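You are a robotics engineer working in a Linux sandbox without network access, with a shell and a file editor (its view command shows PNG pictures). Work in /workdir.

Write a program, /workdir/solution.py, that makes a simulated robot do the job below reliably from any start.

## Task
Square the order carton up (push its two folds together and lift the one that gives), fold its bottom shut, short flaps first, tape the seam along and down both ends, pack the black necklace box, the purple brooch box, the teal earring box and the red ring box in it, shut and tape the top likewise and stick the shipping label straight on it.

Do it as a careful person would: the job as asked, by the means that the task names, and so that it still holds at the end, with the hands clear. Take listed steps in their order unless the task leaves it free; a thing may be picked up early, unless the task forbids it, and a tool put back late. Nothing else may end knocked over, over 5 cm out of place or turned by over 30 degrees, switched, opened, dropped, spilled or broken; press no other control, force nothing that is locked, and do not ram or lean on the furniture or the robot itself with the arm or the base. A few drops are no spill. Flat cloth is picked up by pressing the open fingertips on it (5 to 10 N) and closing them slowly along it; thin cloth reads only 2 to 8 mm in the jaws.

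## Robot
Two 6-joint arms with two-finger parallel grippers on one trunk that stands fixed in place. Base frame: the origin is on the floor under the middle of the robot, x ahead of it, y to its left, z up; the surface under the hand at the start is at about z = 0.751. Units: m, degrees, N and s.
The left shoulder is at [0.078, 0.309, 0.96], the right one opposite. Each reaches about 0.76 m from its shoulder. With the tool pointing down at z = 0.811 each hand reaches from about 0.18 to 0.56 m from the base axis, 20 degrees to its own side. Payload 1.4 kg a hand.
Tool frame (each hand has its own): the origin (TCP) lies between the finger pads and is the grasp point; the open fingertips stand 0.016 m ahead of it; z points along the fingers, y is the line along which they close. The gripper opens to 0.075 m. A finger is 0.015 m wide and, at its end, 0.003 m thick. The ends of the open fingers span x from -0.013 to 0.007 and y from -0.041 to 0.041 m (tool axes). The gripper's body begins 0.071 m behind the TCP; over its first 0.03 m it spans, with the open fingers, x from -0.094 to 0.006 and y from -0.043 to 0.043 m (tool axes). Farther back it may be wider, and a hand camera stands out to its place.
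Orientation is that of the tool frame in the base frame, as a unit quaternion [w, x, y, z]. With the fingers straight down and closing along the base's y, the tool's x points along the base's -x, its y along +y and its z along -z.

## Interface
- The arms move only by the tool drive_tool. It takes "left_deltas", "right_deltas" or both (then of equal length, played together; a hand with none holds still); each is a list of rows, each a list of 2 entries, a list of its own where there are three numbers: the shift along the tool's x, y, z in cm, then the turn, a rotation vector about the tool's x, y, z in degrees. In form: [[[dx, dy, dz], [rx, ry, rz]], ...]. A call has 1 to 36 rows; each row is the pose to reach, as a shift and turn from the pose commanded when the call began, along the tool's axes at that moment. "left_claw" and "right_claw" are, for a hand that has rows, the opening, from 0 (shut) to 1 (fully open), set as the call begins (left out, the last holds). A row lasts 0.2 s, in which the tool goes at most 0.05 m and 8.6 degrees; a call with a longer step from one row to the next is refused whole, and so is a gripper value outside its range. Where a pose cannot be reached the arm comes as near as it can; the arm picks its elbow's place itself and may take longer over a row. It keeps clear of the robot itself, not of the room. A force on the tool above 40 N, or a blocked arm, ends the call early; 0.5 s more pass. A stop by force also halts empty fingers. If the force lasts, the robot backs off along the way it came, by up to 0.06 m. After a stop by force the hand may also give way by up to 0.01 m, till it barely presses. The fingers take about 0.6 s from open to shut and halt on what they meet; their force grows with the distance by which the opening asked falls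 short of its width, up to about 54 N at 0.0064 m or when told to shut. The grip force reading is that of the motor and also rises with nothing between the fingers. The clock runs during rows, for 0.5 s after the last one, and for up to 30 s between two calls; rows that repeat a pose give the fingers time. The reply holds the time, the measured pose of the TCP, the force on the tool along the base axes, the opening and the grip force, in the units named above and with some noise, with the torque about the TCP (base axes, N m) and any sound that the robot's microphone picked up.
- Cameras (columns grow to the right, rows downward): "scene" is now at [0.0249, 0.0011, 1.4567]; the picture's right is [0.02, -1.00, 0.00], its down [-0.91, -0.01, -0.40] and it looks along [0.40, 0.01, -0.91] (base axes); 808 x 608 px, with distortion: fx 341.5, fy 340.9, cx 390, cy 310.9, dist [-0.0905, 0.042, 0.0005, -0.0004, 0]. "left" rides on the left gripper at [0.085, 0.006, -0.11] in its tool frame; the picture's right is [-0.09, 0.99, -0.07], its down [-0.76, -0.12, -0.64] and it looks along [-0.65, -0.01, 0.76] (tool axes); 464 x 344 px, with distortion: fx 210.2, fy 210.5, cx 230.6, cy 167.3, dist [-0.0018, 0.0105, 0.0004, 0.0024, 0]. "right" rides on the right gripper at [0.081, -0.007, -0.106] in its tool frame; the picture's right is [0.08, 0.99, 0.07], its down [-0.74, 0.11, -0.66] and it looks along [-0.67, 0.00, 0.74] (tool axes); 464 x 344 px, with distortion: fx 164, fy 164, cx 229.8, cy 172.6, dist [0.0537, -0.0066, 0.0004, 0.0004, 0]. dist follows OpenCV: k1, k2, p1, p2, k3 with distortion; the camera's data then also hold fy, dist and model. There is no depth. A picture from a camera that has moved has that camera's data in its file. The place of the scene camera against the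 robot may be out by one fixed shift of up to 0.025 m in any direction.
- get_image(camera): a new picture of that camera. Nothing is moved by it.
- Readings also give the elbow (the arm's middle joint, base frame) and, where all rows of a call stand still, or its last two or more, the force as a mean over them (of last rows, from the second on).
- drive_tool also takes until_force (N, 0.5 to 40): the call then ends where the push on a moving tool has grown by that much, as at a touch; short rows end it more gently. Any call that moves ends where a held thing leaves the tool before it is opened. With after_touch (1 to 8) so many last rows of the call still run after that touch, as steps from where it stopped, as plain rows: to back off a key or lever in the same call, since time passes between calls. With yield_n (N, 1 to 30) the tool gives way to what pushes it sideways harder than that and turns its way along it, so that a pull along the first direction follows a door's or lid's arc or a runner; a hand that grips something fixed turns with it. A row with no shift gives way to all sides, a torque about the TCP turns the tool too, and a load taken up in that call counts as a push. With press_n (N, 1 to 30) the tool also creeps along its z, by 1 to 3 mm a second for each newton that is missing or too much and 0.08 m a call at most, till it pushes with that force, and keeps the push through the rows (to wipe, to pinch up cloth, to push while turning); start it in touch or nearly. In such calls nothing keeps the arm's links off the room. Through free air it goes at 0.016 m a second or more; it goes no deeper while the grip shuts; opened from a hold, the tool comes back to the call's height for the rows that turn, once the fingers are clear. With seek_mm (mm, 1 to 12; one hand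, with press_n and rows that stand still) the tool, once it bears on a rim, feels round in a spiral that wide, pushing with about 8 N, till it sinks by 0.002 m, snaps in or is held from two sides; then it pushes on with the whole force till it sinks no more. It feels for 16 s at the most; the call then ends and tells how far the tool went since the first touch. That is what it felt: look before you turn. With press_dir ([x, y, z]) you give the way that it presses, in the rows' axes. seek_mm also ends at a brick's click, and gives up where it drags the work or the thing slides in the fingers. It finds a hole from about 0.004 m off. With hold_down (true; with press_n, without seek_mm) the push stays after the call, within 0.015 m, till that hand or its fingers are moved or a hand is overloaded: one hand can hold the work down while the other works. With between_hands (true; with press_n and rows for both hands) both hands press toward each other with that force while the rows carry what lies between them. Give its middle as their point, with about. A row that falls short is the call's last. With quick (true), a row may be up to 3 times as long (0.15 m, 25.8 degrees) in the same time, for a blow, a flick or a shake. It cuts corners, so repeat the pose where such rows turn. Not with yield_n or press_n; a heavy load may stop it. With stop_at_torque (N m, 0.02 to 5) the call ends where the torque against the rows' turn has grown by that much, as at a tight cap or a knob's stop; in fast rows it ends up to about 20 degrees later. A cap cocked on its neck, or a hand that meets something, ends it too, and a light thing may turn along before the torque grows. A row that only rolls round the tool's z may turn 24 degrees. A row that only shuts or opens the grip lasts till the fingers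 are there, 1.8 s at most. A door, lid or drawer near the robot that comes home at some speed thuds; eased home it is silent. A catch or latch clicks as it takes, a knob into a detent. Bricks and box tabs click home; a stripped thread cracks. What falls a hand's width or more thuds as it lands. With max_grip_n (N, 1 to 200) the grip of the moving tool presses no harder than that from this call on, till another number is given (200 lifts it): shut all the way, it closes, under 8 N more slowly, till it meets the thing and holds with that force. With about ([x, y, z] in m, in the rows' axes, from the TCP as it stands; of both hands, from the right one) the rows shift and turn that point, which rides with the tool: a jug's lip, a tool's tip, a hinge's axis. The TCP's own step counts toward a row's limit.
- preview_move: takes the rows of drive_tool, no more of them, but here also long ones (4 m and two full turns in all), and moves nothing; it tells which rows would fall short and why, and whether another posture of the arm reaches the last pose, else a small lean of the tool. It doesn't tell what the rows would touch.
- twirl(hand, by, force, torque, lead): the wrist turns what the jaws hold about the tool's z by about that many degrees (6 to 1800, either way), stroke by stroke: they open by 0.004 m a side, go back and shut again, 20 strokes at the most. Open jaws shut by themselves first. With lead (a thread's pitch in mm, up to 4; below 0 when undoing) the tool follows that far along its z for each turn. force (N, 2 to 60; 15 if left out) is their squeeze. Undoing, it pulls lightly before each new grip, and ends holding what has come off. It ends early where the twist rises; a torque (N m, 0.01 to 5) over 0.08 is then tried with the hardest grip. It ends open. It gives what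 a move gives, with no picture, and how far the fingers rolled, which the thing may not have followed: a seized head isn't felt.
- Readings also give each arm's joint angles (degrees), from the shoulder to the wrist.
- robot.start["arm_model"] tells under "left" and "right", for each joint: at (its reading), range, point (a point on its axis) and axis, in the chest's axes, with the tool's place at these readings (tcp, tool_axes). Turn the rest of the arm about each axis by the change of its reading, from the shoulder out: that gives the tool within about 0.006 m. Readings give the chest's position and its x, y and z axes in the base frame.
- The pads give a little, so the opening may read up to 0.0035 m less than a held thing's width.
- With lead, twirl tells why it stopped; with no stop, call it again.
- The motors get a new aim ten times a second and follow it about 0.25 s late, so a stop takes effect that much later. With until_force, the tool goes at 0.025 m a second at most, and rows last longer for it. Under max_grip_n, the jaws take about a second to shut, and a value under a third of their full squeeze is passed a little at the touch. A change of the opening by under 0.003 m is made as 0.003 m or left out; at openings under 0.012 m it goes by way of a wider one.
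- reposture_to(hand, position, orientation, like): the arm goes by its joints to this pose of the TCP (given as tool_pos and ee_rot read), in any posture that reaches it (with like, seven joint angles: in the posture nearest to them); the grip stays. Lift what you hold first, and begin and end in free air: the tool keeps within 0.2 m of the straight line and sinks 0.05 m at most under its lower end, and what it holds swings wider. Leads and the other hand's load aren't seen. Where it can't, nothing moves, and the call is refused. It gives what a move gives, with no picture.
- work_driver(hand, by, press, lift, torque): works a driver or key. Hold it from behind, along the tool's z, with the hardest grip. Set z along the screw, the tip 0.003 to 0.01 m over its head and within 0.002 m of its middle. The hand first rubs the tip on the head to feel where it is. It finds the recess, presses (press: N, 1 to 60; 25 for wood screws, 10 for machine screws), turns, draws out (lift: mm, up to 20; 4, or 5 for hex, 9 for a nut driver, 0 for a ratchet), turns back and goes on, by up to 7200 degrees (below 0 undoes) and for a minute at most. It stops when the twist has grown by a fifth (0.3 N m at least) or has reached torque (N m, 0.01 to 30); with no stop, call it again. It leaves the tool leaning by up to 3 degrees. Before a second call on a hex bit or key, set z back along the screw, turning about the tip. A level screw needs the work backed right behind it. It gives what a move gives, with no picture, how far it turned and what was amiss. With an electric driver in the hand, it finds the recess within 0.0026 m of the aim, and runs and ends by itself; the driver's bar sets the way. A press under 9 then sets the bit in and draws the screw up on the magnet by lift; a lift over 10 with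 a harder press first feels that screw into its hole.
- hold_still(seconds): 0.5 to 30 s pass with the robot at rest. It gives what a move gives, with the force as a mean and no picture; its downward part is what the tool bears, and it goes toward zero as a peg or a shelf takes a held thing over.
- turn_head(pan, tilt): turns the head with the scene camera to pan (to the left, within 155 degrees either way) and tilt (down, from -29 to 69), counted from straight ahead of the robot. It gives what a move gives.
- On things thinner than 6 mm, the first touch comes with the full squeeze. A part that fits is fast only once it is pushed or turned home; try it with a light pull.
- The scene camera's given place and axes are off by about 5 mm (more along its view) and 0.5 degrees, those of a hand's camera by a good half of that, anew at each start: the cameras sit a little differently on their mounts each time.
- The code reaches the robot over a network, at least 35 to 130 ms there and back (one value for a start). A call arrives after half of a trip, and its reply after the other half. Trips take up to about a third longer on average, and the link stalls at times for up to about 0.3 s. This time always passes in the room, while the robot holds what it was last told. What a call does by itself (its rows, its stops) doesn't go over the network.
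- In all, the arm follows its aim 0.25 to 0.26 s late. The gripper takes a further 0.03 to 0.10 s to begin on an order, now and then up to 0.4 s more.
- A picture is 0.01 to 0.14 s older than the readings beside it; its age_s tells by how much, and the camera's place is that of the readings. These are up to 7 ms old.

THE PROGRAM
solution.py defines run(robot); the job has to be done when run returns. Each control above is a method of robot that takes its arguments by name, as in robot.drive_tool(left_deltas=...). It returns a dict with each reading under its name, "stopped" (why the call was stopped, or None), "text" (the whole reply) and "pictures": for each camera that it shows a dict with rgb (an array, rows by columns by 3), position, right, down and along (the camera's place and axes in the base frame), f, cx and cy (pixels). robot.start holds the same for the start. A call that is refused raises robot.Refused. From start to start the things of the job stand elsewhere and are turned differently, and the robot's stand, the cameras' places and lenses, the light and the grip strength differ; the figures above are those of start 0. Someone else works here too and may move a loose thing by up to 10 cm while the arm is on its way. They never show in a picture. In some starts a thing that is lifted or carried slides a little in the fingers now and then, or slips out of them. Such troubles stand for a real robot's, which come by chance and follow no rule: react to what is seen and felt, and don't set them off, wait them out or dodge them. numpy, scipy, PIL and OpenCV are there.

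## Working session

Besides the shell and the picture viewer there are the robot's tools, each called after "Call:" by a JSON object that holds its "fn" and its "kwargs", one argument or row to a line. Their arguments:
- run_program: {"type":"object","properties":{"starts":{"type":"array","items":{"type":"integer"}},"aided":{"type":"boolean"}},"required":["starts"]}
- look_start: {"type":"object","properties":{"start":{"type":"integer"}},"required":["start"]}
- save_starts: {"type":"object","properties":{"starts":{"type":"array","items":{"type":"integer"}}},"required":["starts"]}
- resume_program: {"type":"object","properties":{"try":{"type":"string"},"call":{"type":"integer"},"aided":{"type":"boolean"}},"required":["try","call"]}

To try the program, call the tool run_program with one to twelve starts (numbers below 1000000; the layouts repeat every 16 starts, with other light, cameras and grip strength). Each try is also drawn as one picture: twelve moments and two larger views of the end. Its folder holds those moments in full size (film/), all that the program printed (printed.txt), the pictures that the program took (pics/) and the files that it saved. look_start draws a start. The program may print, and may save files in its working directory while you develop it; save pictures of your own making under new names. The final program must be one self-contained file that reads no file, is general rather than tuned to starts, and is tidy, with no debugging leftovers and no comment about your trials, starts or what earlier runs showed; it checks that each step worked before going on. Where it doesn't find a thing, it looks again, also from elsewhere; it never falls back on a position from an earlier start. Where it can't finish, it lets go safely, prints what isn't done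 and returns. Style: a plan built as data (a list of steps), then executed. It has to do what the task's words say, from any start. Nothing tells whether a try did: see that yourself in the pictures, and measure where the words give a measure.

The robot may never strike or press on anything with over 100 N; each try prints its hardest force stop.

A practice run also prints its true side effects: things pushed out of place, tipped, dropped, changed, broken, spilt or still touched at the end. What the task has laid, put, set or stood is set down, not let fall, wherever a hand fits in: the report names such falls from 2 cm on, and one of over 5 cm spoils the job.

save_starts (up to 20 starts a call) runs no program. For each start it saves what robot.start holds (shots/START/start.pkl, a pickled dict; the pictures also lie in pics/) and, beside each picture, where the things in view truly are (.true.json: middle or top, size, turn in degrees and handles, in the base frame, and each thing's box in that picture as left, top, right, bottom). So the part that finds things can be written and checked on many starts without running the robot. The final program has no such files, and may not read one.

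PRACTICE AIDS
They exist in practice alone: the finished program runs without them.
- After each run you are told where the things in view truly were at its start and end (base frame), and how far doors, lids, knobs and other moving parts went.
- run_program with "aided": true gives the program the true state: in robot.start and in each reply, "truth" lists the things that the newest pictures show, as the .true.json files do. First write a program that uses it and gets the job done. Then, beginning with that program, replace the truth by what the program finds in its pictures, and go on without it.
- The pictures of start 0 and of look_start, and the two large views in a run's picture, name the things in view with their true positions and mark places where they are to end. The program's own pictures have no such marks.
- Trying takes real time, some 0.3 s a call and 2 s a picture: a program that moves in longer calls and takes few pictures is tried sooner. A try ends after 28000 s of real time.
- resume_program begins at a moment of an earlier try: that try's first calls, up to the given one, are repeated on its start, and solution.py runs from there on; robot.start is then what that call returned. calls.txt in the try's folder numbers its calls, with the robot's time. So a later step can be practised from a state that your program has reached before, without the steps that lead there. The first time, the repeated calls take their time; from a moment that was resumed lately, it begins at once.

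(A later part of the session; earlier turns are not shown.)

```bash
cd /workdir && cat dev/room.py dev/dbg.py dev/prim.py mk.sh
```

```text
# ---------------------------------------------------------------- shapes and clearances


def block(centre, axes, size):
    """A box as one row of numbers: middle, axes, half sizes."""
    return np.r_[centre, np.ravel(axes), np.asarray(size) / 2]


def distances(points, blocks):
    """Distance of each point from the nearest block; below zero inside one."""
    axes = blocks[:, 3:12].reshape(-1, 3, 3)
    over = np.abs(points @ axes - np.einsum("ni,nij->nj", blocks[:, :3], axes)[:, None]) - blocks[:, None, 12:]
    outside = np.maximum(over, 0)
    return (np.sqrt(np.einsum("nmi,nmi->nm", outside, outside)) + np.minimum(over.max(2), 0)).min(0)


def skin(sections, spacing=0.011):
    """Points on a body given by its sections (z, x from, x to, y from, y to)."""
    points = []
    for a, b in zip(sections, sections[1:]):
        for z, x0, x1, y0, y1 in np.linspace(a, b, math.ceil(np.abs(np.subtract(a, b)).max() / spacing) + 1):
            xs, ys = (np.linspace(lo, hi, math.ceil((hi - lo) / spacing) + 1) for lo, hi in ((x0, x1), (y0, y1)))
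            points += [(x, y, z) for x in xs for y in ys if x in (x0, x1) or y in (y0, y1)]
    return np.unique(np.round(points, 5), axis=0)


FINGER = skin([(0.015, -0.008, 0.007, 0, 0.003), (0, -0.02, 0.007, 0, 0.006), (-0.02, -0.04, 0.007, 0, 0.012),
               (-0.038, -0.06, 0.007, 0, 0.021), (-0.052, -0.095, 0.007, 0, 0.03)])
PALM = skin([(-0.057, -0.095, 0.007, -0.045, 0.045), (-0.085, -0.095, 0.007, -0.045, 0.045)], 0.016)
KNOBS = np.array([(-0.044, 0, z, 0.031) for z in (-0.1, -0.125, -0.15, -0.175)]
                 + [(x, 0, -0.122, 0.012) for x in (0, 0.02, 0.04, 0.06)] + [(0.095, 0, -0.123, 0.021)])


def hand_balls(pose, gap):
    """The gripper and its camera as balls (x, y, z, radius)."""
    finger = FINGER + [0, gap / 2, 0]
    points = np.vstack([finger, finger * [1, -1, 1], PALM])
    balls = np.vstack([np.c_[points, np.zeros(len(points))], KNOBS])
    balls[:, :3] = balls[:, :3] @ pose[1].T + pose[0]
    return balls


def link_balls(kin, q):
    """Upper arm, forearm and wrist as balls."""
    shoulder, elbow, pitch, wrist, _, _ = kin.links(q)
    across = turn(Z, q[0])[:, 1]
    corner = elbow + 0.06 * turn(across, kin.BEND - 90) @ unit(pitch - elbow)
    motor = wrist + 0.063 * cross(wrist - pitch, across) / kin.WRIST
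    return np.vstack([np.linspace(np.r_[a, ra], np.r_[b, rb], n) for a, ra, b, rb, n in (
        ((shoulder + elbow) / 2, 0.04, elbow, 0.05, 4), (corner, 0.045, pitch, 0.04, 8), (pitch, 0.042, motor, 0.032, 3),
        (wrist, 0.032, motor, 0.032, 3), (motor, 0.032, motor + (pitch - wrist) * 0.6, 0.036, 2))])


def filled(blocks, spacing=0.025):
    """Points all over some blocks."""
    points = []
    for b in blocks:
        grid = np.meshgrid(*(np.linspace(-h, h, math.ceil(2 * h / spacing) + 1) if h > 0.002 else [0] for h in b[12:]))
        points.append(b[:3] + np.reshape(grid, (3, -1)).T @ b[3:12].reshape(3, 3).T)
    return np.vstack(points)


def tune(cost, usual, spread, rounds=7, batch=30):
    """The values near the usual ones for which a cost is least, and that cost."""
    usual, spread = np.array(usual, float), np.array(spread, float)
    dice = np.random.default_rng(0)
    tried = [(cost(usual), np.zeros(len(usual)))]
    width = np.full(len(usual), 1.2)
    for k in range(rounds if tried[0][0] > 0.02 else 0):
        for _ in range(batch if k else 2 * batch):
            x = tried[dice.integers(min(len(tried), 4)) if k else 0][1] + width * dice.standard_normal(len(usual))
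            if k == 0 or 0.1 * x @ x < tried[3][0]:
                tried.append((cost(usual + x * spread) + 0.1 * x @ x, x))
        tried.sort(key=lambda t: t[0])
        width = 0.4 * width + 0.4 * np.std([x for _, x in tried[:6]], 0)
    total, x = tried[0]
    return usual + x * spread, total - 0.1 * x @ x


class Room:
    """What stands around, and moves that keep clear of it."""

    def __init__(self, rig, level):
        self.rig, self.level = rig, level
        self.things = {"table": [block([0.9, 0, level - 0.1], np.eye(3), [1.6, 3, 0.2])],
                       "robot": [block([0.035, 0, 0.85], np.eye(3), [0.23, 0.85, 0.086]),
                                 block([-0.04, 0, 1.2], np.eye(3), [0.08, 0.08, 0.62]),
                                 block([0.02, 0, 1.46], np.eye(3), [0.14, 0.16, 0.12])]}
        self.load = {h: np.zeros((0, 3)) for h in HANDS}

    def blocks(self, skip=()):
        return np.vstack([b for name, b in self.things.items() if name not in skip])

    def carry(self, hand, name):
        """From now on a thing rides with a hand."""
        p, R = self.rig.arm[hand].pose
        self.load[hand] = (filled(self.things.pop(name)) - p) @ R

    def drop(self, hand):
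        self.load[hand] = np.zeros((0, 3))

    def balls(self, hand, q, gap=None):
        arm = self.rig.arm[hand]
        p, R = pose = arm.true_pose(q, 0)
        load = self.load[hand] @ R.T + p
        return np.vstack([link_balls(arm.kin, q + arm.zero) + np.r_[arm.shift, 0], np.c_[load, np.zeros(len(load))],
                          hand_balls(pose, arm.gap if gap is None else gap)])

    @staticmethod
    def between(a, b):
        """Clearance between two arms."""
        a, b = (s[(s[:, 3] > 0) | (np.arange(len(s)) % 3 == 0)] for s in (a, b))
        return (cdist(a[:, :3], b[:, :3]) - a[:, 3:] - b[:, 3]).min() - 0.012

    def other(self, hand):
        hand = HANDS[1 - HANDS.index(hand)]
        return self.balls(hand, self.rig.arm[hand].want)

    def squeeze(self, poses, gap, blocks, want=0.02, snug=None):
        """How awkward some hands' poses are: 0 with room and reach to spare, about 4 with none.

        The whole arm should keep `want` from the blocks; `snug` ones may be near the fingertips.
        """
        cost, shapes = 0.0, []
        for hand, pose in poses.items():
            arm = self.rig.arm[hand]
            spare = arm.margin(pose)
            cost += 4 * max(0, 1 - spare / 12) ** 2
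            if spare <= 0:
                cost += 8
                continue
            balls = self.balls(hand, arm.joints(pose), gap[hand] if isinstance(gap, dict) else gap)
            shapes.append(balls)
            cost += 4 * max(0, 1 - (distances(balls[:, :3], blocks) - balls[:, 3]).min() / want) ** 2
            if snug is not None:
                behind = np.clip(np.abs((balls[:, :3] - pose[0]) @ pose[1][:, 2] - TIP[2]) / 4 - 0.007, -0.005, 0.012)
                cost += 4 * max(0, (behind + balls[:, 3] - distances(balls[:, :3], snug)).max() / 0.012) ** 2
        if len(shapes) == 2:
            cost += 4 * max(0, 1 - self.between(*shapes) / 0.025) ** 2
        return cost

    def route(self, hand, goal, gap):
        """Joint angles to pass on a clear way to the goal."""
        arm, blocks, other = self.rig.arm[hand], self.blocks(), self.other(hand)

        def clearance(q):
            balls = self.balls(hand, q, gap)
            return min((distances(balls[:, :3], blocks) - balls[:, 3]).min(), self.between(balls, other))

        def length(a, b):
            return np.linalg.norm((a - b) * [0.008, 0.008, 0.007, 0.0045, 0.0035, 0.0025])

        ends = [(q, clearance(q) - 0.003) for q in (arm.want, goal)]

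        def clear(a, b):
            n = 2 + int(length(a, b) / 0.025)
            for s in sorted(np.arange(1, n + 1), key=lambda i: -(i & -i) - n * (i == n)):
                q = a + (b - a) * s / n
                if clearance(q) < min(0.03, *(c + 0.1 * length(q, e) for e, c in ends)):
                    return False
            return True

        if clear(arm.want, goal):
            return [goal]
        dice = np.random.default_rng(0)
        trees = [[arm.want]], [[goal]]
        found = []
        for k in range(1500):
            q = arm.want + dice.random() * (goal - arm.want) + [0, -8, -4, 0, 0, 0]
            q = np.clip(q + dice.standard_normal(6) * min(12 + k / 8, 35), arm.kin.LOW + 5, arm.kin.HIGH - 5)
            links = []
            for tree in trees:
                near = min(tree, key=lambda chain: length(chain[-1], q) + 0.05 * len(chain))
                for stop in (q, near[-1] + (q - near[-1]) * min(0.5, 0.08 / length(q, near[-1]))):
                    if stop[2] > 20 and clear(near[-1], stop):
                        tree.append(near + [stop])
                        links += [tree[-1]] if stop is q else []
                        break
            if len(links) == 2:
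                found.append(links[0] + links[1][-2::-1])
                if len(found) == 5:
                    break
        if not found:
            raise Trouble(f"the {hand} arm finds no clear way")
        return min(found, key=lambda chain: sum(map(length, chain, chain[1:])))[1:]

    def go(self, hand, goal, claw=None):
        """Through free air to a pose or to joint angles."""
        arm = self.rig.arm[hand]
        goal = arm.joints(goal) if isinstance(goal, tuple) else np.array(goal, float)
        gap = max(arm.gap, FULL_GAP * (claw or 0))
        for _ in range(2):
            step = 0.035 if len(self.load[hand]) else 0.05
            if not self.rig.swing({hand: self.route(hand, goal, gap)}, {} if claw is None else {hand: claw}, step):
                return
        raise Trouble(f"the {hand} arm was stopped on its way")


# ---------------------------------------------------------------- the things of the job

LENGTH, WIDTH, DEPTH, FLAP, CARD = 0.21, 0.145, 0.095, 0.073, 0.003


class Carton:
    """The carton's place and shape.

    Its x runs along the long walls and its z toward the end being worked on (end 0).
    Sides 0 and 2 are the long ones. Flap angles count inward from straight on.
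    """

    def __init__(self, p, R, skew=90.0, flaps=0.0):
        self.p, self.R, self.skew = np.array(p, float), R, skew
        self.flaps = np.zeros((2, 4)) + flaps

    def corners(self):
        """The middles of the four creases between the walls; 0 and 2 are the two folds."""
        u, d = self.R[:, 0] * LENGTH / 2, self.R @ turn(Z, self.skew)[:, 0] * WIDTH / 2
        return self.p + np.array([-u - d, u - d, u + d, d - u])

    def side(self, i):
        """The middle of a wall's inner face, the way it runs and the way out."""
        corners = self.corners()
        a, b = corners[i % 4], corners[(i + 1) % 4]
        along = unit(b - a)
        return (a + b) / 2, along, cross(along, self.R[:, 2])

    def hinge(self, i, end=0):
        middle, _, out = self.side(i)
        return middle + out * CARD / 2 + self.R[:, 2] * (1 - 2 * end) * (DEPTH / 2 - 0.0035 * (i % 2))

    def flap(self, i, end=0, angle=None):
        """The way from a flap's hinge to its free edge, and the way its outer face looks."""
        a = math.radians(self.flaps[end, i] if angle is None else angle)
        up, out = self.R[:, 2] * (1 - 2 * end), self.side(i)[2]
        return up * math.cos(a) - out * math.sin(a), up * math.sin(a) + out * math.cos(a)

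    def blocks(self):
        """Four walls, the four flaps of end 0, the four of end 1."""
        walls, flaps = [], [[], []]
        for i in range(4):
            middle, along, out = self.side(i)
            span = (LENGTH, WIDTH)[i % 2]
            walls.append(block(middle + out * CARD / 2, np.c_[along, self.R[:, 2], out], [span, DEPTH - 0.007 * (i % 2), CARD]))
            for end in (0, 1):
                run, face = self.flap(i, end)
                flaps[end].append(block(self.hinge(i, end) + run * FLAP / 2, np.c_[along, run, face], [span - 0.005, FLAP, CARD]))
        return np.array(walls + flaps[0] + flaps[1])


class Gun:
    """The tape gun. Its origin is the middle of the roll; x runs from the handle to the nose, z to the hub."""

    ROLLER, TEETH, HANDLE = np.array([0.1025, -0.0585, 0]), np.array([0.093, -0.033, 0]), np.array([-0.125, -0.025, 0])

    def __init__(self, p, R):
        self.p, self.R = p, R

    def at(self, local):
        return self.p + self.R @ local

    def blocks(self):
        return np.array([block(self.at(self.HANDLE), self.R, [0.135, 0.024, 0.04]),
                         block(self.at([0.072, -0.035, 0]), self.R @ turn(Z, -38), [0.1, 0.034, 0.058])]
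                        + [block(self.p, self.R @ turn(Z, a), [0.105, 0.052, 0.058]) for a in (0, 45, 90, 135)])

import os, pickle, time, json
np.set_printoptions(precision=3, suppress=True, linewidth=200)
_LOG = open('log.txt', 'w') if '/runs/' in os.getcwd() else None
_CALLS = []
TRUTH = {}
_N = [0, 0]
def log(*a):
    print(*a, file=_LOG, flush=True)
FRESH = []
def note_truth(reply):
    if sum('flap' in t['name'] for t in reply.get('truth') or []) >= 2: FRESH[:] = reply['truth']
    for t in reply.get('truth') or []:
        TRUTH[t['name']] = t
_LAST = {}
def carton_state(reply):
    s = []
    for t in reply.get('truth') or []:
        n = t['name']
        if n in ('order carton back wall', 'order carton right wall') and any(o['name'] == 'order carton left wall' for o in reply['truth']): continue
        if 'now' in t: w = '%s=%s' % (''.join(w[0] for w in n.split()[2:]) if 'back' not in n else 'k' + ''.join(w[0] for w in n.split()[3:]), ('%.1f' if 1 < abs(t['now']) < 4 else '%.0f') % t['now']); w = w.replace('=-0', '=0')
        elif n == 'order carton': w = 'C%s y%g t%g' % (t['centre'], t['yaw'], t['tilt'])
        elif n in ('red tape gun', 'shipping label'): w = '%s%s y%g t%g' % (n.split()[-1], t['centre'], t['yaw'], t['tilt'])
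        else: continue
        if _LAST.get(n, w.split('=')[0] + '=0') != w: s.append(w.replace(', ', ','))
        _LAST[n] = w
    return ' '.join(sorted(s))
class Counted:
    def __init__(s, robot, n0=0): s._r = robot; s.start = robot.start; s.Refused = robot.Refused; _N[0] = n0
    def __getattr__(s, k):
        f = getattr(s._r, k)
        def g(**kw):
            _N[0] += 1
            return f(**kw)
        return g
def _i(v): return '[' + ' '.join('%d' % round(x) for x in v) + ']'
def after_call(rig, call, reply):
    if not _LOG: return
    note_truth(reply)
    _CALLS.append(dict(n=_N[0], call=call, reply={k: v for k, v in reply.items() if k != 'pictures'}, arms={h: dict(a.__dict__, kin=None) for h, a in rig.arm.items()}))
    with open('calls.pkl', 'ab') as f: pickle.dump(_CALLS[-1], f)
    s = '#%d t=%.0f' % (_N[0], reply['clock'])
    for h, a in rig.arm.items():
        if h + '_deltas' in call:
            s += ' %s%s e%s f%s g%.1f' % (h[0], _i(1000 * a.pose[0]), _i(1000 * (a.pose[0] - a.aim[0])), _i(a.felt), 1000 * a.gap)
    extra = [l for l in reply['text'].split('\n') if not l.startswith(('left_', 'right_', 'clock', 'chest', 'head pan', 'left joints', 'right joints'))]
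    log(s, ' / '.join(extra), carton_state(reply))
def after_look(rig, view, reply):
    if not _LOG: return
    note_truth(reply)
    name = '%03d%s' % (_N[0], view.camera[0])
    cv2.imwrite(name + '.png', np.ascontiguousarray(view.rgb[..., ::-1]))
    pickle.dump(dict(view=dict(view.__dict__, rgb=None), truth=reply.get('truth'), arms={h: dict(a.__dict__, kin=None) for h, a in rig.arm.items()}), open(name + '.pkl', 'wb'))
    log('PIC', name, carton_state(reply))
def checkpoint(rig, name, **extra):
    if not _LOG: return
    pickle.dump(dict(n=_N[0], mount=rig.mount, arms={h: dict(a.__dict__, kin=None) for h, a in rig.arm.items()}, truth=TRUTH, extra=extra), open('ck%d.pk' % _N[0], 'wb'))
    log('CHECKPOINT', name, _N[0])
def restore(robot, run, n, base=(7, 40)):
    import glob
    f = glob.glob('/workdir/runs/%03d_*/ck%d.pk' % (run, n))
    d = pickle.load(open((f or glob.glob('/workdir/runs/%03d_*/ck%d.pk' % base))[0], 'rb'))
    if not f:
        f = open(glob.glob('/workdir/runs/%03d_*/calls.pkl' % run)[0], 'rb')
        while True:
            c = pickle.load(f); d['truth'].update({t['name']: t for t in c['reply'].get('truth') or []})
            if c['n'] == n: d['arms'] = c['arms']; break
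    r = Counted(robot, n)
    if 'left_joint angles' not in r.start: r.start = r.hold_still(seconds=0.5)
    rig = Rig(r); rig.mount = d['mount']; TRUTH.update(d['truth'])
    for h, a in rig.arm.items(): a.__dict__.update({k: v for k, v in d['arms'][h].items() if k != 'kin'})
    if hasattr(type(robot), 'DRY'): robot.adopt(rig, d['truth'])
    return rig, d['extra']
DOWN = frame(-Z, -X)
def lean(hand, p, pitch, roll=0):
    """tool leaning out in the arm's own plane"""
    d = np.array(p)[:2] - Kinematics(hand).base[:2]
    return turn(Z, math.degrees(math.atan2(d[1], d[0]))) @ turn(Y, -pitch) @ DOWN @ turn(Z, roll)
def wall(): return TRUTH['order carton left wall']['now']
OFF = np.array([-.0035, .0005, -.0025])
def folds(z0):
    T = TRUTH
    u = turn(Z, T['order carton']['yaw']) @ X; v = np.cross(Z, u)
    A = np.array(T['order carton']['centre']) + OFF - 0.105 * u; A[2] = z0
    return A, u, v
def wait(g, s):
    r = g.take(g.robot.hold_still(seconds=s)); note_truth(r); log('wait', s, carton_state(r))
def bye(g):
    g.robot.turn_head(pan=150, tilt=-25)
def vp(arm, eye, target, low=0.8, off=22):
    best = None
    for r in range(0, 360, 10):
        d = np.array(target) - eye
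        R = turn(d, r) @ frame(d, x=[0.3, 0.2, 1]) @ turn(Y, off); pose = np.array(eye) - R @ [0.083, 0, -0.108], R
        m = min(arm.margin(pose), 30) - abs(arm.joints(pose)[5]) * 0.05 if arm.margin(pose) > 0 else -99
        if pose[0][2] > low and (best is None or m > best[0]): best = m, pose
    if best[0] < 0: log('VP margin', best[0], eye)
    return best[1]
def piv(n): return np.array(TRUTH['order carton ' + n]['pivot']) + OFF
def axis(n): return unit(TRUTH['order carton ' + n]['axis'])
def true_carton(g, work='bottom'):
    """carton from the truth in the last reply"""
    T = {t['name'][13:]: t for t in FRESH or TRUTH.values() if 'pivot' in t}
    names = ['front', 'right', 'back', 'left']; th = 90
    for n in ('left wall', 'right wall', 'back wall'):
        if n in T: th = T[n]['now'] if n[0] != 'b' else 180 - T[n]['now']
    m = Carton([0, 0, 0], np.eye(3), th); a, b, P, Q = [], [], [], []
    for i, s in enumerate(names):
        if s + ' wall' in T: a.append(Z); b.append(T[s + ' wall']['axis'])
        for e, en in enumerate(('bottom', 'top')):
            n = f'{s} {en} flap'
            m.flaps[e, i] = TRUTH.get('order carton ' + n, {'now': 0})['now']
            if n in T: a.append(m.side(i)[1] * (2 * e - 1)); b.append(T[n]['axis']); P.append(m.hinge(i, e)); Q.append(T[n]['pivot'])
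    P, Q = np.array(P), np.array(Q)
    R = Rot.align_vectors(np.vstack([b, 10 * (Q - Q.mean(0))]), np.vstack([a, 10 * (P - P.mean(0))]))[0].as_matrix()
    p = Q.mean(0) - R @ P.mean(0) + OFF
    if work == 'bottom': return Carton(p, R, th, m.flaps)
    return Carton(p, R @ turn(X, 180), 180 - th, m.flaps[::-1][:, [2, 1, 0, 3]])
def true_gun():
    t = TRUTH['red tape gun']; R = turn(Z, t['yaw'])
    return Gun(np.array(t['centre']) + OFF + R @ [0.039, 0.008, 0], R)
def true_room(g, z0):
    room = Room(g, z0)
    for n, t in TRUTH.items():
        if 'size' in t and (n.endswith(' box') or 'label' in n): room.things[n] = [block(np.array(t['centre']) + OFF, turn(Z, t.get('yaw', 0)), t['size'])]
    if 'red tape gun' in TRUTH: room.things['gun'] = true_gun().blocks()
    room.things['back'] = [block([TRUTH['label feeder']['centre'][0] + 0.31, 0, z0 + 0.2], np.eye(3), [0.4, 2, 0.4])]
    return room
def bearing(v): return math.degrees(math.atan2(v[1], v[0]))
def sweep(g, ps, **k): return g.line({h: [p[h] for p in ps] for h in ps[0]}, **{'step': 0.02, **k})
def peek(g, room, h, eye, target):
    A = g.arm[h]; blocks = room.blocks(); other = room.other(h)
    def cost(q):
        if (q < A.kin.LOW + 6).any() or (q > A.kin.HIGH - 6).any() or q[2] < 25: return 1e4
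        p, R = A.true_pose(q, 0); e = p + R @ [0.083, 0, -0.108]; d = R @ turn(Y, -25) @ Z
        b = room.balls(h, q); k = min((distances(b[:, :3], blocks) - b[:, 3]).min(), room.between(b, other))
        return np.sum((e - eye) ** 2) / 0.02 ** 2 + np.sum((d - unit(target - e)) ** 2) / 0.08 ** 2 + 300 * max(0, 1 - k / 0.035) ** 2
    q, k = tune(cost, A.USUAL, [40, 30, 35, 50, 50, 70], 16, 60); log('peek', q, k)
    room.go(h, q); g.robot.hold_still(seconds=0.5); return g.look(h)

def turn_carton(g, room, c, place, yaw):
    K = np.array([[bearing(c.R[:, 0]), *c.p[:2]], [yaw, *place]])
    def state(s):
        k = K[0] + s * (K[1] - K[0]); return Carton([*k[1:], c.p[2]], turn(Z, k[0]), c.skew, c.flaps)
    def at(x, s, up=0):
        m = state(s); u = m.R[:, 0]
        return {h: (m.hinge(i) + (FLAP - 0.012 + up) * Z + u * x[2 + k], turn(cross(u, Z), x[k]) @ frame(-Z, x=-u)) for k, (h, i) in enumerate((('left', 2),))}
    blocks = room.blocks(['carton'])
    x, k = tune(lambda x: sum(room.squeeze(at(x, s, 0.04), 0.04, blocks) for s in (0, 1)), [35, 5, -0.02, 0.02], [15, 15, 0.015, 0.015], 4, 15); log('turn', x, k)
    for h in HANDS[:1]: room.go(h, at(x, 0, 0.045)[h], 0.5)
    sweep(g, [at(x, 0)]); g.grip({h: 0 for h in HANDS[:1]})
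    sweep(g, [at(x, s, 0.025) for s in np.linspace(0, 1, 7)] + [at(x, 1)]); g.grip({h: 0.3 for h in HANDS[:1]}); sweep(g, [at(x, 1, 0.04)])
def long_flaps(g, room, c):
    u = c.R[:, 0]
    def at(x, a, r=0.06, out=0):
        P = {}
        for k, (h, i) in enumerate((('left', 2), ('right', 0))):
            run, face = c.flap(i, 0, a); n = c.side(i)[2]
            R = turn(cross(Z, n), x[2 + k]) @ turn(Z, x[4 + k]) @ turn(cross(u, Z), x[k]) @ frame(-Z, x=-u)
            P[h] = c.hinge(i) + r * run + (0.004 + out) * face - R @ TIP, R
        return P
    blocks = room.blocks(['carton'])
    x, k = tune(lambda x: sum(room.squeeze(p, 0.0, blocks) for p in (at(x, 0, 0.09, 0.015), at(x, 90))), [40, 20, 20, 28, -20, 0], [15, 15, 8, 8, 15, 15], 5, 20); log('long', x, k)
    for h in HANDS: room.go(h, at(x, 0, 0.095, 0.015)[h], 0)
    sweep(g, [at(x, 0, 0.06, 0.015), at(x, 0)])
    for As in (np.linspace(6, 30, 5), np.linspace(40, 60, 3), np.linspace(70, 90, 3)):
        sweep(g, [at(x, a, 0.06 - a / 90 * 0.008) for a in As], push={h: [-c.flap(i, 0, a)[1] * 5 * min(1, a / 15) for a in As] for h, i in (('left', 2), ('right', 0))})
    g.look('scene')
    sweep(g, [at(x, b) for b in np.linspace(85, 30, 6)], push={h: 0 * Z for h in HANDS})
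    g.line({h: (g.arm[h].aim[0] - 0.04 * g.arm[h].aim[1][:, 2], g.arm[h].aim[1]) for h in HANDS})
def take_gun(g, room, G):
    A = g.arm['right']; local = np.array([-0.078, -0.025, -0.008]), turn(Y, -25) @ frame(-Z, x=X)
    for a in range(0, 35):
        pose = G.at(local[0]), turn(Z, a) @ G.R @ local[1]; above = pose[0] + 0.07 * Z, pose[1]
        if min(A.margin(pose), A.margin(above)) > 3: break
    log('askew', a)
    room.go('right', above, 0.8); g.line({'right': pose}, step=0.015); g.grip({'right': 0}, rows=4)
    A.at = local[1].T @ (G.ROLLER - local[0]); A.weight_at = local[1].T @ ([-0.005, -0.012, 0] - local[0]); A.weight = 4
    g.line({'right': (pose[0] + 0.12 * Z, pose[1])}, step=0.015)

def gunR(t, tilt):
    c = cross(Z, t); a = turn(c, 45 - tilt) @ unit(-t - Z); return np.c_[a, cross(c, a), c]
def news(g):
    for t in g.reply.get('truth') or []:
        if 'tape' in t['name'] and 'gun' not in t['name']: log('  T', t)
def touch(point, toward, R, gap=0.0):
    """The pose in which the fingertips' foremost corner in a direction lies at a point."""
    n = np.tanh(8 * toward @ R)
    return point - R @ [0.0075 * n[0] - 0.0005, (gap / 2 + 0.003) * n[1], TIP[2]], R
#!/bin/sh
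cd /workdir/dev; cat $(cat parts.txt) > ../solution.py; cd ..; cat "$@" >> solution.py; cd /tmp; python3 /workdir/dev/dry.py 2>&1 | tail -${T:-8} | cut -c1-200
```

```bash
cd /workdir && cat dev/exp34.py dev/exp33.py dev/exp21.py
```

```text
def top_carton(g):
    c = true_carton(g, 'top')
    return c if c.R[1, 0] < 0 else Carton(c.p, c.R @ turn(Z, 180), c.skew, c.flaps[:, [2, 3, 0, 1]])

def long_flaps(g, room, c):
    u, v = c.R[:, 0], c.R[:, 1]; GAP = 0.032; L = g.arm['left']; TW = 34
    def pinch(y, a, back=0):
        run, face = c.flap(2, 0, a)
        return c.hinge(2) + (FLAP - 0.014 + back) * run + y[1] * u, turn(u, a) @ turn(-v, y[0]) @ frame(-Z, x=-u)
    def bar(y, up):
        R = turn(u, y[3]) @ turn(v, 40) @ frame(-Z, x=-u)
        return c.p + (DEPTH / 2 - 0.011 + up) * Z - 0.052 * u + y[2] * v - R @ [-0.008, 0, 0.015], R
    def left(x, a, r, out=0):
        run, face = c.flap(2, 0, a); R = turn(Z, x[1]) @ turn(cross(u, Z), x[0]) @ frame(-Z, x=-u)
        return c.hinge(2) + r * run + (0.0015 + out) * face + x[5] * u - R @ [0.007, GAP / 2, 0.015], R
    def right(x, a, r, out=0):
        run, face = c.flap(0, 0, a); n = c.side(0)[2]
        R = turn(cross(Z, n), x[2]) @ turn(Z, x[3]) @ turn(cross(u, Z), x[4]) @ frame(-Z, x=-u)
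        return c.hinge(0) + (r + 0.002) * run + (0.004 + out) * face + (x[5] + 0.03) * u - R @ TIP, R
    blocks = room.blocks(['carton'])
    y, k = tune(lambda y: sum(room.squeeze(p, 0, blocks, snug=c.blocks()[4:5]) for p in ({'left': pinch(y, 0, 0.045), 'right': bar(y, 0.09)}, {'left': pinch(y, TW), 'right': bar(y, 0)})), [65, -0.075, -0.003, 12], [8, 0.006, 0.004, 3], 4, 15); log('twist', y, k)
    x, k = tune(lambda x: sum(room.squeeze(p, {'left': GAP, 'right': 0}, blocks) for p in ({'left': pinch(y, TW), 'right': right(x, 0, 0.09, 0.015)}, {'left': pinch(y, TW), 'right': right(x, 90, 0.048)}, {'left': left(x, 90, 0.059), 'right': right(x, 90, 0.048)})),
                [55, -20, 42, 0, -5, -0.05], [10, 10, 8, 15, 10, 0.008], 5, 20); log('long', x, k)
    room.go('left', pinch(y, 0, 0.045), 0.45); g.line({'left': pinch(y, 0)}); g.grip({'left': 0})
    room.go('right', bar(y, 0.09), 0); g.line({'right': [bar(y, 0.04), bar(y, 0)]}, step=0.01, push={'right': [0 * Z, -2 * Z]}); g.look('scene')
    for As in ((5, 10, 15, 20), (27, TW)): g.line({'left': [pinch(y, a) for a in As]}, push={'left': -4 * Z})
    g.look('scene')
    g.line({'right': bar(y, 0.09)}, push={'right': 0 * Z}); c.flaps[0] = 0, 90, TW, 90; room.things['carton'] = c.blocks()
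    room.go('right', right(x, 0, 0.09, 0.015), 0)
    g.line({'right': [right(x, 0, 0.06, 0.015), right(x, 0, 0.06)]})
    flat = np.array([1, 1, 0])
    for As in (np.linspace(6, 42, 6), np.linspace(50, 90, 5)):
        F = [-c.flap(0, 0, a)[1] * 5 * min(1, a / 15) for a in As]
        g.line({'left': pinch(y, TW), 'right': [right(x, a, 0.06 - a / 90 * 0.012) for a in As]}, push={'right': F, 'left': [-f * flat - 3 * Z for f in F]})
    pin = right(x, 90, 0.048); g.look('scene')
    g.line({'left': pinch(y, 16), 'right': pin}, step=0.006, push={'right': -9 * Z, 'left': 0 * Z}); g.grip({'left': GAP / FULL_GAP})
    g.line({'left': left(x, 16, 0.06, 0.004)}, step=0.01)
    more = np.zeros(3)
    for a in (28, 40, 55, 72, 90):
        F = -c.flap(2, 0, a)[1] * 5 + more
        g.line({'right': pin, 'left': left(x, a, 0.06 - 0.003 * a / 90)}, step=0.007, push={'left': F, 'right': -0.6 * F * flat - 9 * Z})
        more = np.clip(more + L.felt - F, -3, 3)
    g.look('scene')
    g.line({'left': L.aim, 'right': pin}, rest=3, push={'left': -13 * Z, 'right': 0 * Z})
    g.line({'right': [(pin[0] + 0.015 * Z, pin[1]), right(x, 90, -0.02, 0.05)]})
def run(robot):
    g, ex = restore(robot, 47, 323); z0 = ex['z0']; c = Carton(**ex['c'])
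    room = true_room(g, z0)
    room.things = {k: v for k, v in room.things.items() if not k.endswith('box') or 'gift' in k}; room.things['carton'] = c.blocks()
    long_flaps(g, room, c); g.look('scene'); g.look('left')
    checkpoint(g, 'long', z0=z0, c=c.__dict__)
    bye(g)
def shift_carton(g, room, c, place, yaw):
    K = np.array([[bearing(c.R[:, 0]), *c.p[:2]], [yaw, *place]])
    def state(s):
        k = K[0] + s * (K[1] - K[0]); return Carton([*k[1:], c.p[2]], turn(Z, k[0]), c.skew, c.flaps)
    def at(h, i, way, x, s, up=0):
        m = state(s); u = m.side(i)[1] * way
        return {h: (m.hinge(i) + (FLAP - 0.012 + up) * Z + u * x[1], turn(cross(u, Z), x[0]) @ frame(-Z, x=-u))}
    blocks = room.blocks(['carton']); best = []
    for o in (('left', 2, -1), ('right', 0, 1), ('right', 0, -1)):
        x, k = tune(lambda x: sum(room.squeeze(at(*o, x, s, 0.04), 0.04, blocks) for s in (0, 1)), [25 if o[0] == 'left' else 0, 0], [15, 0.015], 3, 12); best.append((k, o, x))
    k, o, x = min(best, key=lambda b: b[0]); log('shift', o, x, k); h = o[0]
    room.go(h, at(*o, x, 0, 0.045)[h], 0.5)
    sweep(g, [at(*o, x, 0)]); g.grip({h: 0})
    sweep(g, [at(*o, x, s, 0.004) for s in np.linspace(0, 1, 7)] + [at(*o, x, 1)]); g.grip({h: 0.3}); sweep(g, [at(*o, x, 1, 0.04)])
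def top_carton(g):
    c = true_carton(g, 'top')
    return c if c.R[1, 0] < 0 else Carton(c.p, c.R @ turn(Z, 180), c.skew, c.flaps[:, [2, 3, 0, 1]])
def long_flaps(g, room, c):
    u = c.R[:, 0]; GAP = 0.032
    def left(x, a, r, out=0):
        run, face = c.flap(2, 0, a); R = turn(Z, x[1]) @ turn(cross(u, Z), x[0]) @ frame(-Z, x=-u)
        return c.hinge(2) + r * run + (0.0015 + out) * face + x[5] * u - R @ [0.007, GAP / 2, 0.015], R
    def right(x, a, r, out=0):
        run, face = c.flap(0, 0, a); n = c.side(0)[2]
        R = turn(cross(Z, n), x[2]) @ turn(Z, x[3]) @ turn(cross(u, Z), x[4]) @ frame(-Z, x=-u)
        return c.hinge(0) + (r + 0.002) * run + (0.004 + out) * face + (x[5] + 0.03) * u - R @ TIP, R
    blocks = room.blocks(['carton'])
    x, k = tune(lambda x: sum(room.squeeze(p, {'left': GAP, 'right': 0}, blocks) for p in ({'left': left(x, 0, 0.095), 'right': right(x, 0, 0.09, 0.015)}, {'left': left(x, 90, 0.059), 'right': right(x, 90, 0.048)})),
                [50, -10, 40, 0, 0, -0.05], [10, 10, 8, 15, 10, 0.008], 5, 20); log('long', x, k)
    room.go('left', left(x, 0, 0.095, 0.014), GAP / FULL_GAP); room.go('right', right(x, 0, 0.09, 0.015), 0)
    g.line({'left': [left(x, 0, 0.042, 0.012), left(x, 0, 0.042)], 'right': [right(x, 0, 0.06, 0.015), right(x, 0, 0.06)]})
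    flat = np.array([1, 1, 0])
    for As in (np.linspace(6, 42, 6), np.linspace(50, 90, 5)):
        F = [-c.flap(0, 0, a)[1] * 5 * min(1, a / 15) for a in As]
        g.line({'left': left(x, 8, 0.042), 'right': [right(x, a, 0.06 - a / 90 * 0.012) for a in As]}, push={'right': F, 'left': [-f * flat for f in F]})
    pin = right(x, 90, 0.048)
    g.line({'left': [left(x, 0, 0.045, 0.004), left(x, 0, 0.06)], 'right': pin}, step=0.006, push={'right': -9 * Z})
    more = np.zeros(3); L = g.arm['left']
    for a in (15, 28, 40, 55, 72, 90):
        F = -c.flap(2, 0, a)[1] * 5 + more
        g.line({'right': pin, 'left': left(x, a, 0.06 - 0.003 * a / 90)}, step=0.007, push={'left': F, 'right': -0.6 * F * flat - 9 * Z})
        more = np.clip(more + L.felt - F, -3, 3)
    g.look('scene')
    g.line({'left': L.aim, 'right': pin}, rest=3, push={'left': -13 * Z, 'right': 0 * Z})
    g.line({'right': [(pin[0] + 0.015 * Z, pin[1]), right(x, 90, -0.02, 0.05)]})

def short_flaps(g, room, c, most):
    SIDES = {'left': 3, 'right': 1}
    def one(h, x, a, r, out=0):
        i = SIDES[h]; a = min(a, most[h]); run, face = c.flap(i, 0, a); _, along, n = c.side(i)
        lean, aside, roll = x[:3] + np.interp(a, [60, most[h]], [0, 1]) * x[3:6]
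        R = turn(along, lean) @ turn(n, aside) @ turn(Z, roll) @ frame(-Z, x=n)
        return touch(c.hinge(i) + r * run + (0.0015 + out) * face + x[6] * along, -face, R)
    def at(a, r, out=0): return {h: one(h, plan[h], a, r, out) for h in HANDS}
    blocks = room.blocks(['carton']); plan = {}
    keys = [(k, Carton(c.p, c.R, c.skew, [[0, k[0], 0, k[0]], c.flaps[1]]).blocks()) for k in ((0, 0.09, 0.015), (0, 0.058), (90, 0.05), (130, 0.05))]
    for h, usual in (('left', [38, 0, 0, -5, 0, 0, 0]), ('right', [18, 22, -60, -5, -5, 0, 0])):
        plan[h], k = tune(lambda x: sum(room.squeeze({**{o: one(o, plan[o], *k) for o in plan}, h: one(h, x, *k)}, 0, blocks, snug=b) for k, b in keys), usual, [8, 10, 20, 6, 6, 10, 0.012], 6, 20); log('short', h, plan[h], k)
    log(room.squeeze(at(90, 0.05), 0, blocks))
    for h in HANDS: room.go(h, at(0, 0.09, 0.015)[h], 0)
    g.grip({h: 0 for h in HANDS}, max_grip_n=200)
    sweep(g, [at(0, 0.058, 0.015), at(0, 0.058)])
    for As in (np.linspace(8, 45, 6), np.linspace(55, 90, 4), np.linspace(100, max(most.values()), 6)):
        sweep(g, [at(a, np.interp(a, [0, 90], [0.058, 0.05])) for a in As], push={h: [-c.flap(i, 0, a)[1] * 3.5 * min(1, a / 15) for a in As] for h, i in SIDES.items()})
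    g.look('scene')
    sweep(g, [at(120, 0.05)], push={h: 0 * Z for h in HANDS}); sweep(g, [at(a, 0.05) for a in (100, 80, 60, 45)] + [at(0, 0.09, 0.015)])
def run(robot):
    g, ex = restore(robot, 46, 303); z0 = ex['z0']; g.look('scene'); dry = hasattr(type(robot), 'DRY')
    room = true_room(g, z0); c = top_carton(g)
    if dry: c = Carton([0.425, -0.257, 0.791], turn(Z, -69))
    room.things = {k: v for k, v in room.things.items() if not k.endswith('box') or 'gift' in k}; room.things['carton'] = c.blocks()
    shift_carton(g, room, c, [0.46, -0.18], -47); room.things['carton'] = Carton([0.46, -0.18, 0.791], turn(Z, -47)).blocks()
    room.go('left', np.array([10., 0, 100, 60, 0, 0])); g.look('scene')
    c = Carton([0.46, -0.18, 0.791], turn(Z, -47)) if dry else top_carton(g); room.things['carton'] = c.blocks()
    checkpoint(g, 'placed', z0=z0, c=c.__dict__)
    short_flaps(g, room, c, {'left': 138, 'right': 130}); g.look('scene')
    if not dry: c = top_carton(g)
    room.things['carton'] = c.blocks()
    checkpoint(g, 'short', z0=z0, c=c.__dict__)
    long_flaps(g, room, c); g.look('scene'); g.look('left')
    checkpoint(g, 'long', z0=z0, c=c.__dict__)
    bye(g)
def long_flaps(g, room, c):
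    u = c.R[:, 0]; GAP = 0.032
    def left(x, a, r, out=0):
        run, face = c.flap(2, 0, a); R = turn(Z, x[1]) @ turn(cross(u, Z), x[0]) @ frame(-Z, x=-u)
        return c.hinge(2) + r * run + (0.0015 + out) * face + x[5] * u - R @ [0.007, GAP / 2, 0.015], R
    def right(x, a, r, out=0):
        run, face = c.flap(0, 0, a); n = c.side(0)[2]
        R = turn(cross(Z, n), x[2]) @ turn(Z, x[3]) @ turn(cross(u, Z), x[4]) @ frame(-Z, x=-u)
        return c.hinge(0) + (r + 0.002) * run + (0.004 + out) * face + (x[5] + 0.03) * u - R @ TIP, R
    blocks = room.blocks(['carton'])
    x, k = tune(lambda x: sum(room.squeeze(p, {'left': GAP, 'right': 0}, blocks) for p in ({'left': left(x, 0, 0.095), 'right': right(x, 0, 0.09, 0.015)}, {'left': left(x, 90, 0.059), 'right': right(x, 90, 0.048)})),
                [50, -10, 40, 0, 0, -0.05], [10, 10, 8, 15, 10, 0.008], 5, 20); log('long', x, k)
    room.go('left', left(x, 0, 0.095, 0.014), GAP / FULL_GAP); room.go('right', right(x, 0, 0.09, 0.015), 0)
    g.line({'left': [left(x, 0, 0.042, 0.012), left(x, 0, 0.042)], 'right': [right(x, 0, 0.06, 0.015), right(x, 0, 0.06)]})
    flat = np.array([1, 1, 0])
    for As in (np.linspace(6, 42, 6), np.linspace(50, 90, 5)):
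        F = [-c.flap(0, 0, a)[1] * 5 * min(1, a / 15) for a in As]
        g.line({'left': left(x, 8, 0.042), 'right': [right(x, a, 0.06 - a / 90 * 0.012) for a in As]}, push={'right': F, 'left': [-f * flat for f in F]})
    pin = right(x, 90, 0.048)
    g.line({'left': [left(x, 0, 0.045, 0.004), left(x, 0, 0.06)], 'right': pin}, step=0.006, push={'right': -9 * Z})
    more = np.zeros(3); L = g.arm['left']
    for a in (15, 28, 40, 55, 72, 90):
        F = -c.flap(2, 0, a)[1] * 5 + more
        g.line({'right': pin, 'left': left(x, a, 0.06 - 0.003 * a / 90)}, step=0.007, push={'left': F, 'right': -0.6 * F * flat - 9 * Z})
        more = np.clip(more + L.felt - F, -3, 3)
    g.look('scene')
    g.line({'left': L.aim, 'right': pin}, rest=3, push={'left': -13 * Z, 'right': 0 * Z})
    g.line({'right': [(pin[0] + 0.015 * Z, pin[1]), right(x, 90, -0.02, 0.05)]})
def run(robot):
    g, ex = restore(robot, 26, 103); z0 = ex['z0']; g.look('scene')
    room = true_room(g, z0); c = true_carton(g); room.things['carton'] = c.blocks()
    long_flaps(g, room, c); g.look('scene'); g.look('left')
    if true_carton(g).flaps[0, 2] < 80 and not hasattr(type(robot), 'DRY'): return bye(g)
    c.flaps[0] = 90; room.things['carton'] = c.blocks()
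    take_gun(g, room, true_gun())
    checkpoint(g, 'gun', z0=z0)
    bye(g)
```

```bash
cd /workdir && cat runs/048_*/log.txt | cut -c1-200; echo; cat runs/028_*/log.txt | cut -c1-200 | head -24
```

```text
twist [67.539 -0.077  0.004 19.057] 1.6400920292461367
long [ 59.477 -21.672  41.81   -1.876  -5.765  -0.05 ] 0.007996616094386209
#324 t=519 l[455 -75 945] e[0 0 2] f[-1 0 1] g34.0  C[0.401,-0.236,0.794] y131 t90 ftf=-1.4 gun[0.559,-0.454,0.774] y34 t0 label[0.592,0.126,0.82] y-123 t0 lbf=90 ltf=67 lw=87 rtf=72
#325 t=520 l[453 -75 897] e[-1 0 -1] f[1 -1 0] g34.0  
#326 t=520 l[454 -74 897] e[0 1 0] f[1 -1 -1] g2.0  C[0.4,-0.236,0.794] y131 t90
#327 t=522 r[418 -150 932] e[0 -1 -2] f[0 0 0] g0.0  
#328 t=525 r[420 -146 859] e[2 3 15] f[0 1 -5] g0.0  ltf=94 rtf=82
PIC 329s kbf=90
#330 t=526 l[440 -88 895] e[1 1 1] f[-2 2 -2] g2.0  C[0.401,-0.235,0.794] y132 t90 ktf=18 ltf=96 lw=89 rtf=84
#331 t=527 l[430 -97 889] e[1 0 1] f[-2 1 -2] g2.0  C[0.4,-0.235,0.794] y132 t90 ktf=33 ltf=102 rtf=93
PIC 332s 
#333 t=529 r[419 -146 934] e[1 3 0] f[-1 -1 1] g0.0  C[0.402,-0.234,0.794] y132 t90 ltf=84 rtf=86
#334 t=532 r[363 -241 942] e[-1 0 0] f[0 0 0] g0.0  C[0.401,-0.234,0.794] y132 t90
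#335 t=533 r[373 -230 910] e[-3 1 -2] f[0 0 0] g0.0  
#336 t=535 l[432 -91 887] e[2 6 0] f[-2 -4 -4] g2.0 r[392 -212 881] e[-13 -6 -14] f[5 5 -2] g0.0  C[0.409,-0.227,0.794] y134 t90 ftf=20 ktf=35
#337 t=536 l[439 -81 886] e[10 16 -1] f[-1 -3 -4] g2.0 r[394 -207 831] e[-22 -12 -23] f[3 4 -3] g0.0  C[0.422,-0.217,0.794] y136 t90 ftf=7 ktf=36 rtf=87
PIC 338s 
#339 t=538 l[450 -75 895] e[9 11 0] f[0 -3 -2] g2.0 r[390 -208 818] e[-26 -13 -36] f[0 0 0] g0.0  C[0.42,-0.221,0.794] y134 t90 ktf=18 ltf=78 rtf=84
#340 t=539 l[446 -81 894] e[4 5 -1] f[-4 3 2] g32.0  ktf=17 rtf=83
#341 t=540 l[454 -91 908] e[9 8 -4] f[-1 -1 0] g32.3  C[0.42,-0.223,0.794] y134 t90
#342 t=541 l[453 -99 909] e[19 11 4] f[-4 -7 -5] g32.8 r[388 -210 816] e[-28 -14 -38] f[2 2 0] g0.0  C[0.418,-0.226,0.794] y132 t89 ktf=18
#343 t=542 l[453 -104 908] e[26 12 10] f[-6 -9 -8] g33.0 r[386 -210 815] e[-30 -14 -39] f[2 3 0] g0.0  C[0.416,-0.227,0.794] y131 t90 ktf=19 rtf=84
#344 t=543 l[452 -107 906] e[33 15 19] f[-5 -12 -11] g33.0 r[386 -210 815] e[-30 -15 -39] f[3 3 0] g0.0  ktf=20 ltf=79
#345 t=544 l[455 -111 897] e[42 17 25] f[-6 -11 -12] g33.0 r[386 -210 815] e[-30 -15 -39] f[3 3 0] g0.0  ktf=22 ltf=80
#346 t=546 l[460 -113 884] e[49 16 30] f[-6 -10 -12] g33.0 r[385 -211 814] e[-31 -15 -40] f[2 2 0] g0.0  C[0.415,-0.228,0.794] y131 t90 ktf=23 rtf=85
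PIC 347s 
#348 t=547 l[464 -99 859] e[53 31 5] f[-8 -3 -12] g33.0 r[385 -210 815] e[-31 -14 -39] f[2 1 9] g0.0  C[0.416,-0.227,0.794] y131 t90 ltf=81 rtf=87
#349 t=549 r[365 -240 903] e[0 0 -1] f[-1 -1 2] g0.0  C[0.389,-0.246,0.794] y134 t90 ktf=18 ltf=78 rtf=124
PIC 350s fbf=90 kw=91 rw=89
PIC 351l rbf=90
CHECKPOINT long 351

PIC 104s C[0.405,-0.225,0.865] y-47 t90 fbf=-1 ktf=1 label[0.592,0.126,0.82] y-123 t0 lbf=106 ltf=-1 lw=87 rbf=106
long [ 63.347 -36.453  37.432   0.833   2.171  -0.05 ] 0.18210169588707958
#105 t=133 l[476 -74 1017] e[1 0 -2] f[0 1 0] g32.0  
#106 t=134 r[367 -228 1012] e[-1 0 -2] f[-1 -1 2] g0.0  ftf=1
#107 t=136 l[471 -85 980] e[5 -2 15] f[0 -2 -2] g32.3 r[376 -218 982] e[-2 0 -2] f[0 0 0] g0.0  C[0.406,-0.226,0.865] y-47 t90 kbf=2.2 ktf=0 lbf=104 rbf=104
#108 t=138 l[462 -93 977] e[1 -6 12] f[-3 -2 -1] g32.5 r[402 -194 964] e[-5 -2 -3] f[4 4 -4] g0.0  C[0.409,-0.222,0.865] y-47 t90 fbf=34 ftf=0 kbf=15 lbf=98 rbf=98
#109 t=139 l[465 -90 979] e[4 -3 14] f[-1 0 -1] g32.3 r[416 -182 925] e[-2 0 -1] f[1 0 -6] g0.0  C[0.406,-0.225,0.865] y-47 t90 fbf=90 ftf=2.6 kbf=9
#110 t=141 l[467 -81 982] e[2 2 -1] f[0 0 0] g32.0 r[417 -181 926] e[-1 0 -1] f[0 0 -10] g0.0  C[0.407,-0.224,0.865] y-47 t90 ftf=2.3 kbf=3.3
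#111 t=142 l[454 -95 980] e[0 -1 -1] f[-4 -3 -1] g32.5 r[416 -181 925] e[-1 0 -1] f[3 2 -10] g0.0  ftf=2.1 kbf=18
#112 t=143 l[446 -102 976] e[1 0 0] f[-4 -2 -2] g32.5 r[417 -181 925] e[-1 0 -1] f[2 2 -9] g0.0  kbf=28
#113 t=144 l[439 -109 970] e[2 0 0] f[-4 -2 -2] g32.5 r[417 -181 925] e[-1 0 -1] f[2 1 -10] g0.0  kbf=40
#114 t=145 l[431 -116 958] e[1 0 1] f[-3 -1 -3] g32.5 r[417 -182 926] e[-1 0 -1] f[2 1 -10] g0.0  kbf=55
#115 t=146 l[412 -121 930] e[-12 0 -12] f[-1 0 -2] g32.0 r[417 -181 926] e[-1 0 -1] f[2 0 -10] g0.0  ftf=2.0 kbf=88
#116 t=147 l[422 -122 925] e[-1 1 1] f[0 0 -3] g32.0 r[417 -181 925] e[-1 0 -1] f[0 -1 -9] g0.0  ftf=1.8 kbf=90
PIC 117s gun[0.552,-0.458,0.774] y28 t0 rtf=1
#118 t=149 l[419 -124 926] e[-3 -2 2] f[0 0 -13] g32.0 r[416 -180 925] e[-2 2 -1] f[0 0 0] g0.0  C[0.408,-0.224,0.865] y-47 t90 ftf=1.5
#119 t=150 r[368 -226 975] e[0 1 -1] f[-2 -1 2] g0.0  
PIC 120s 
PIC 121l ktf=1.5
askew 6
#122 t=153 r[522 -491 832] e[0 0 -2] f[0 0 0] g60.5  
#123 t=155 r[522 -492 766] e[0 -1 2] f[1 0 -1] g60.2  gun[0.552,-0.458,0.775] y28 t1
#124 t=156 r[524 -494 766] e[2 -3 3] f[1 0 -1] g22.0  gun[0.55,-0.456,0.775] y33 t1
#125 t=158 r[522 -493 881] e[0 -3 -2] f[-1 0 0] g22.0  gun[0.547,-0.455,0.89] y33 t1
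```

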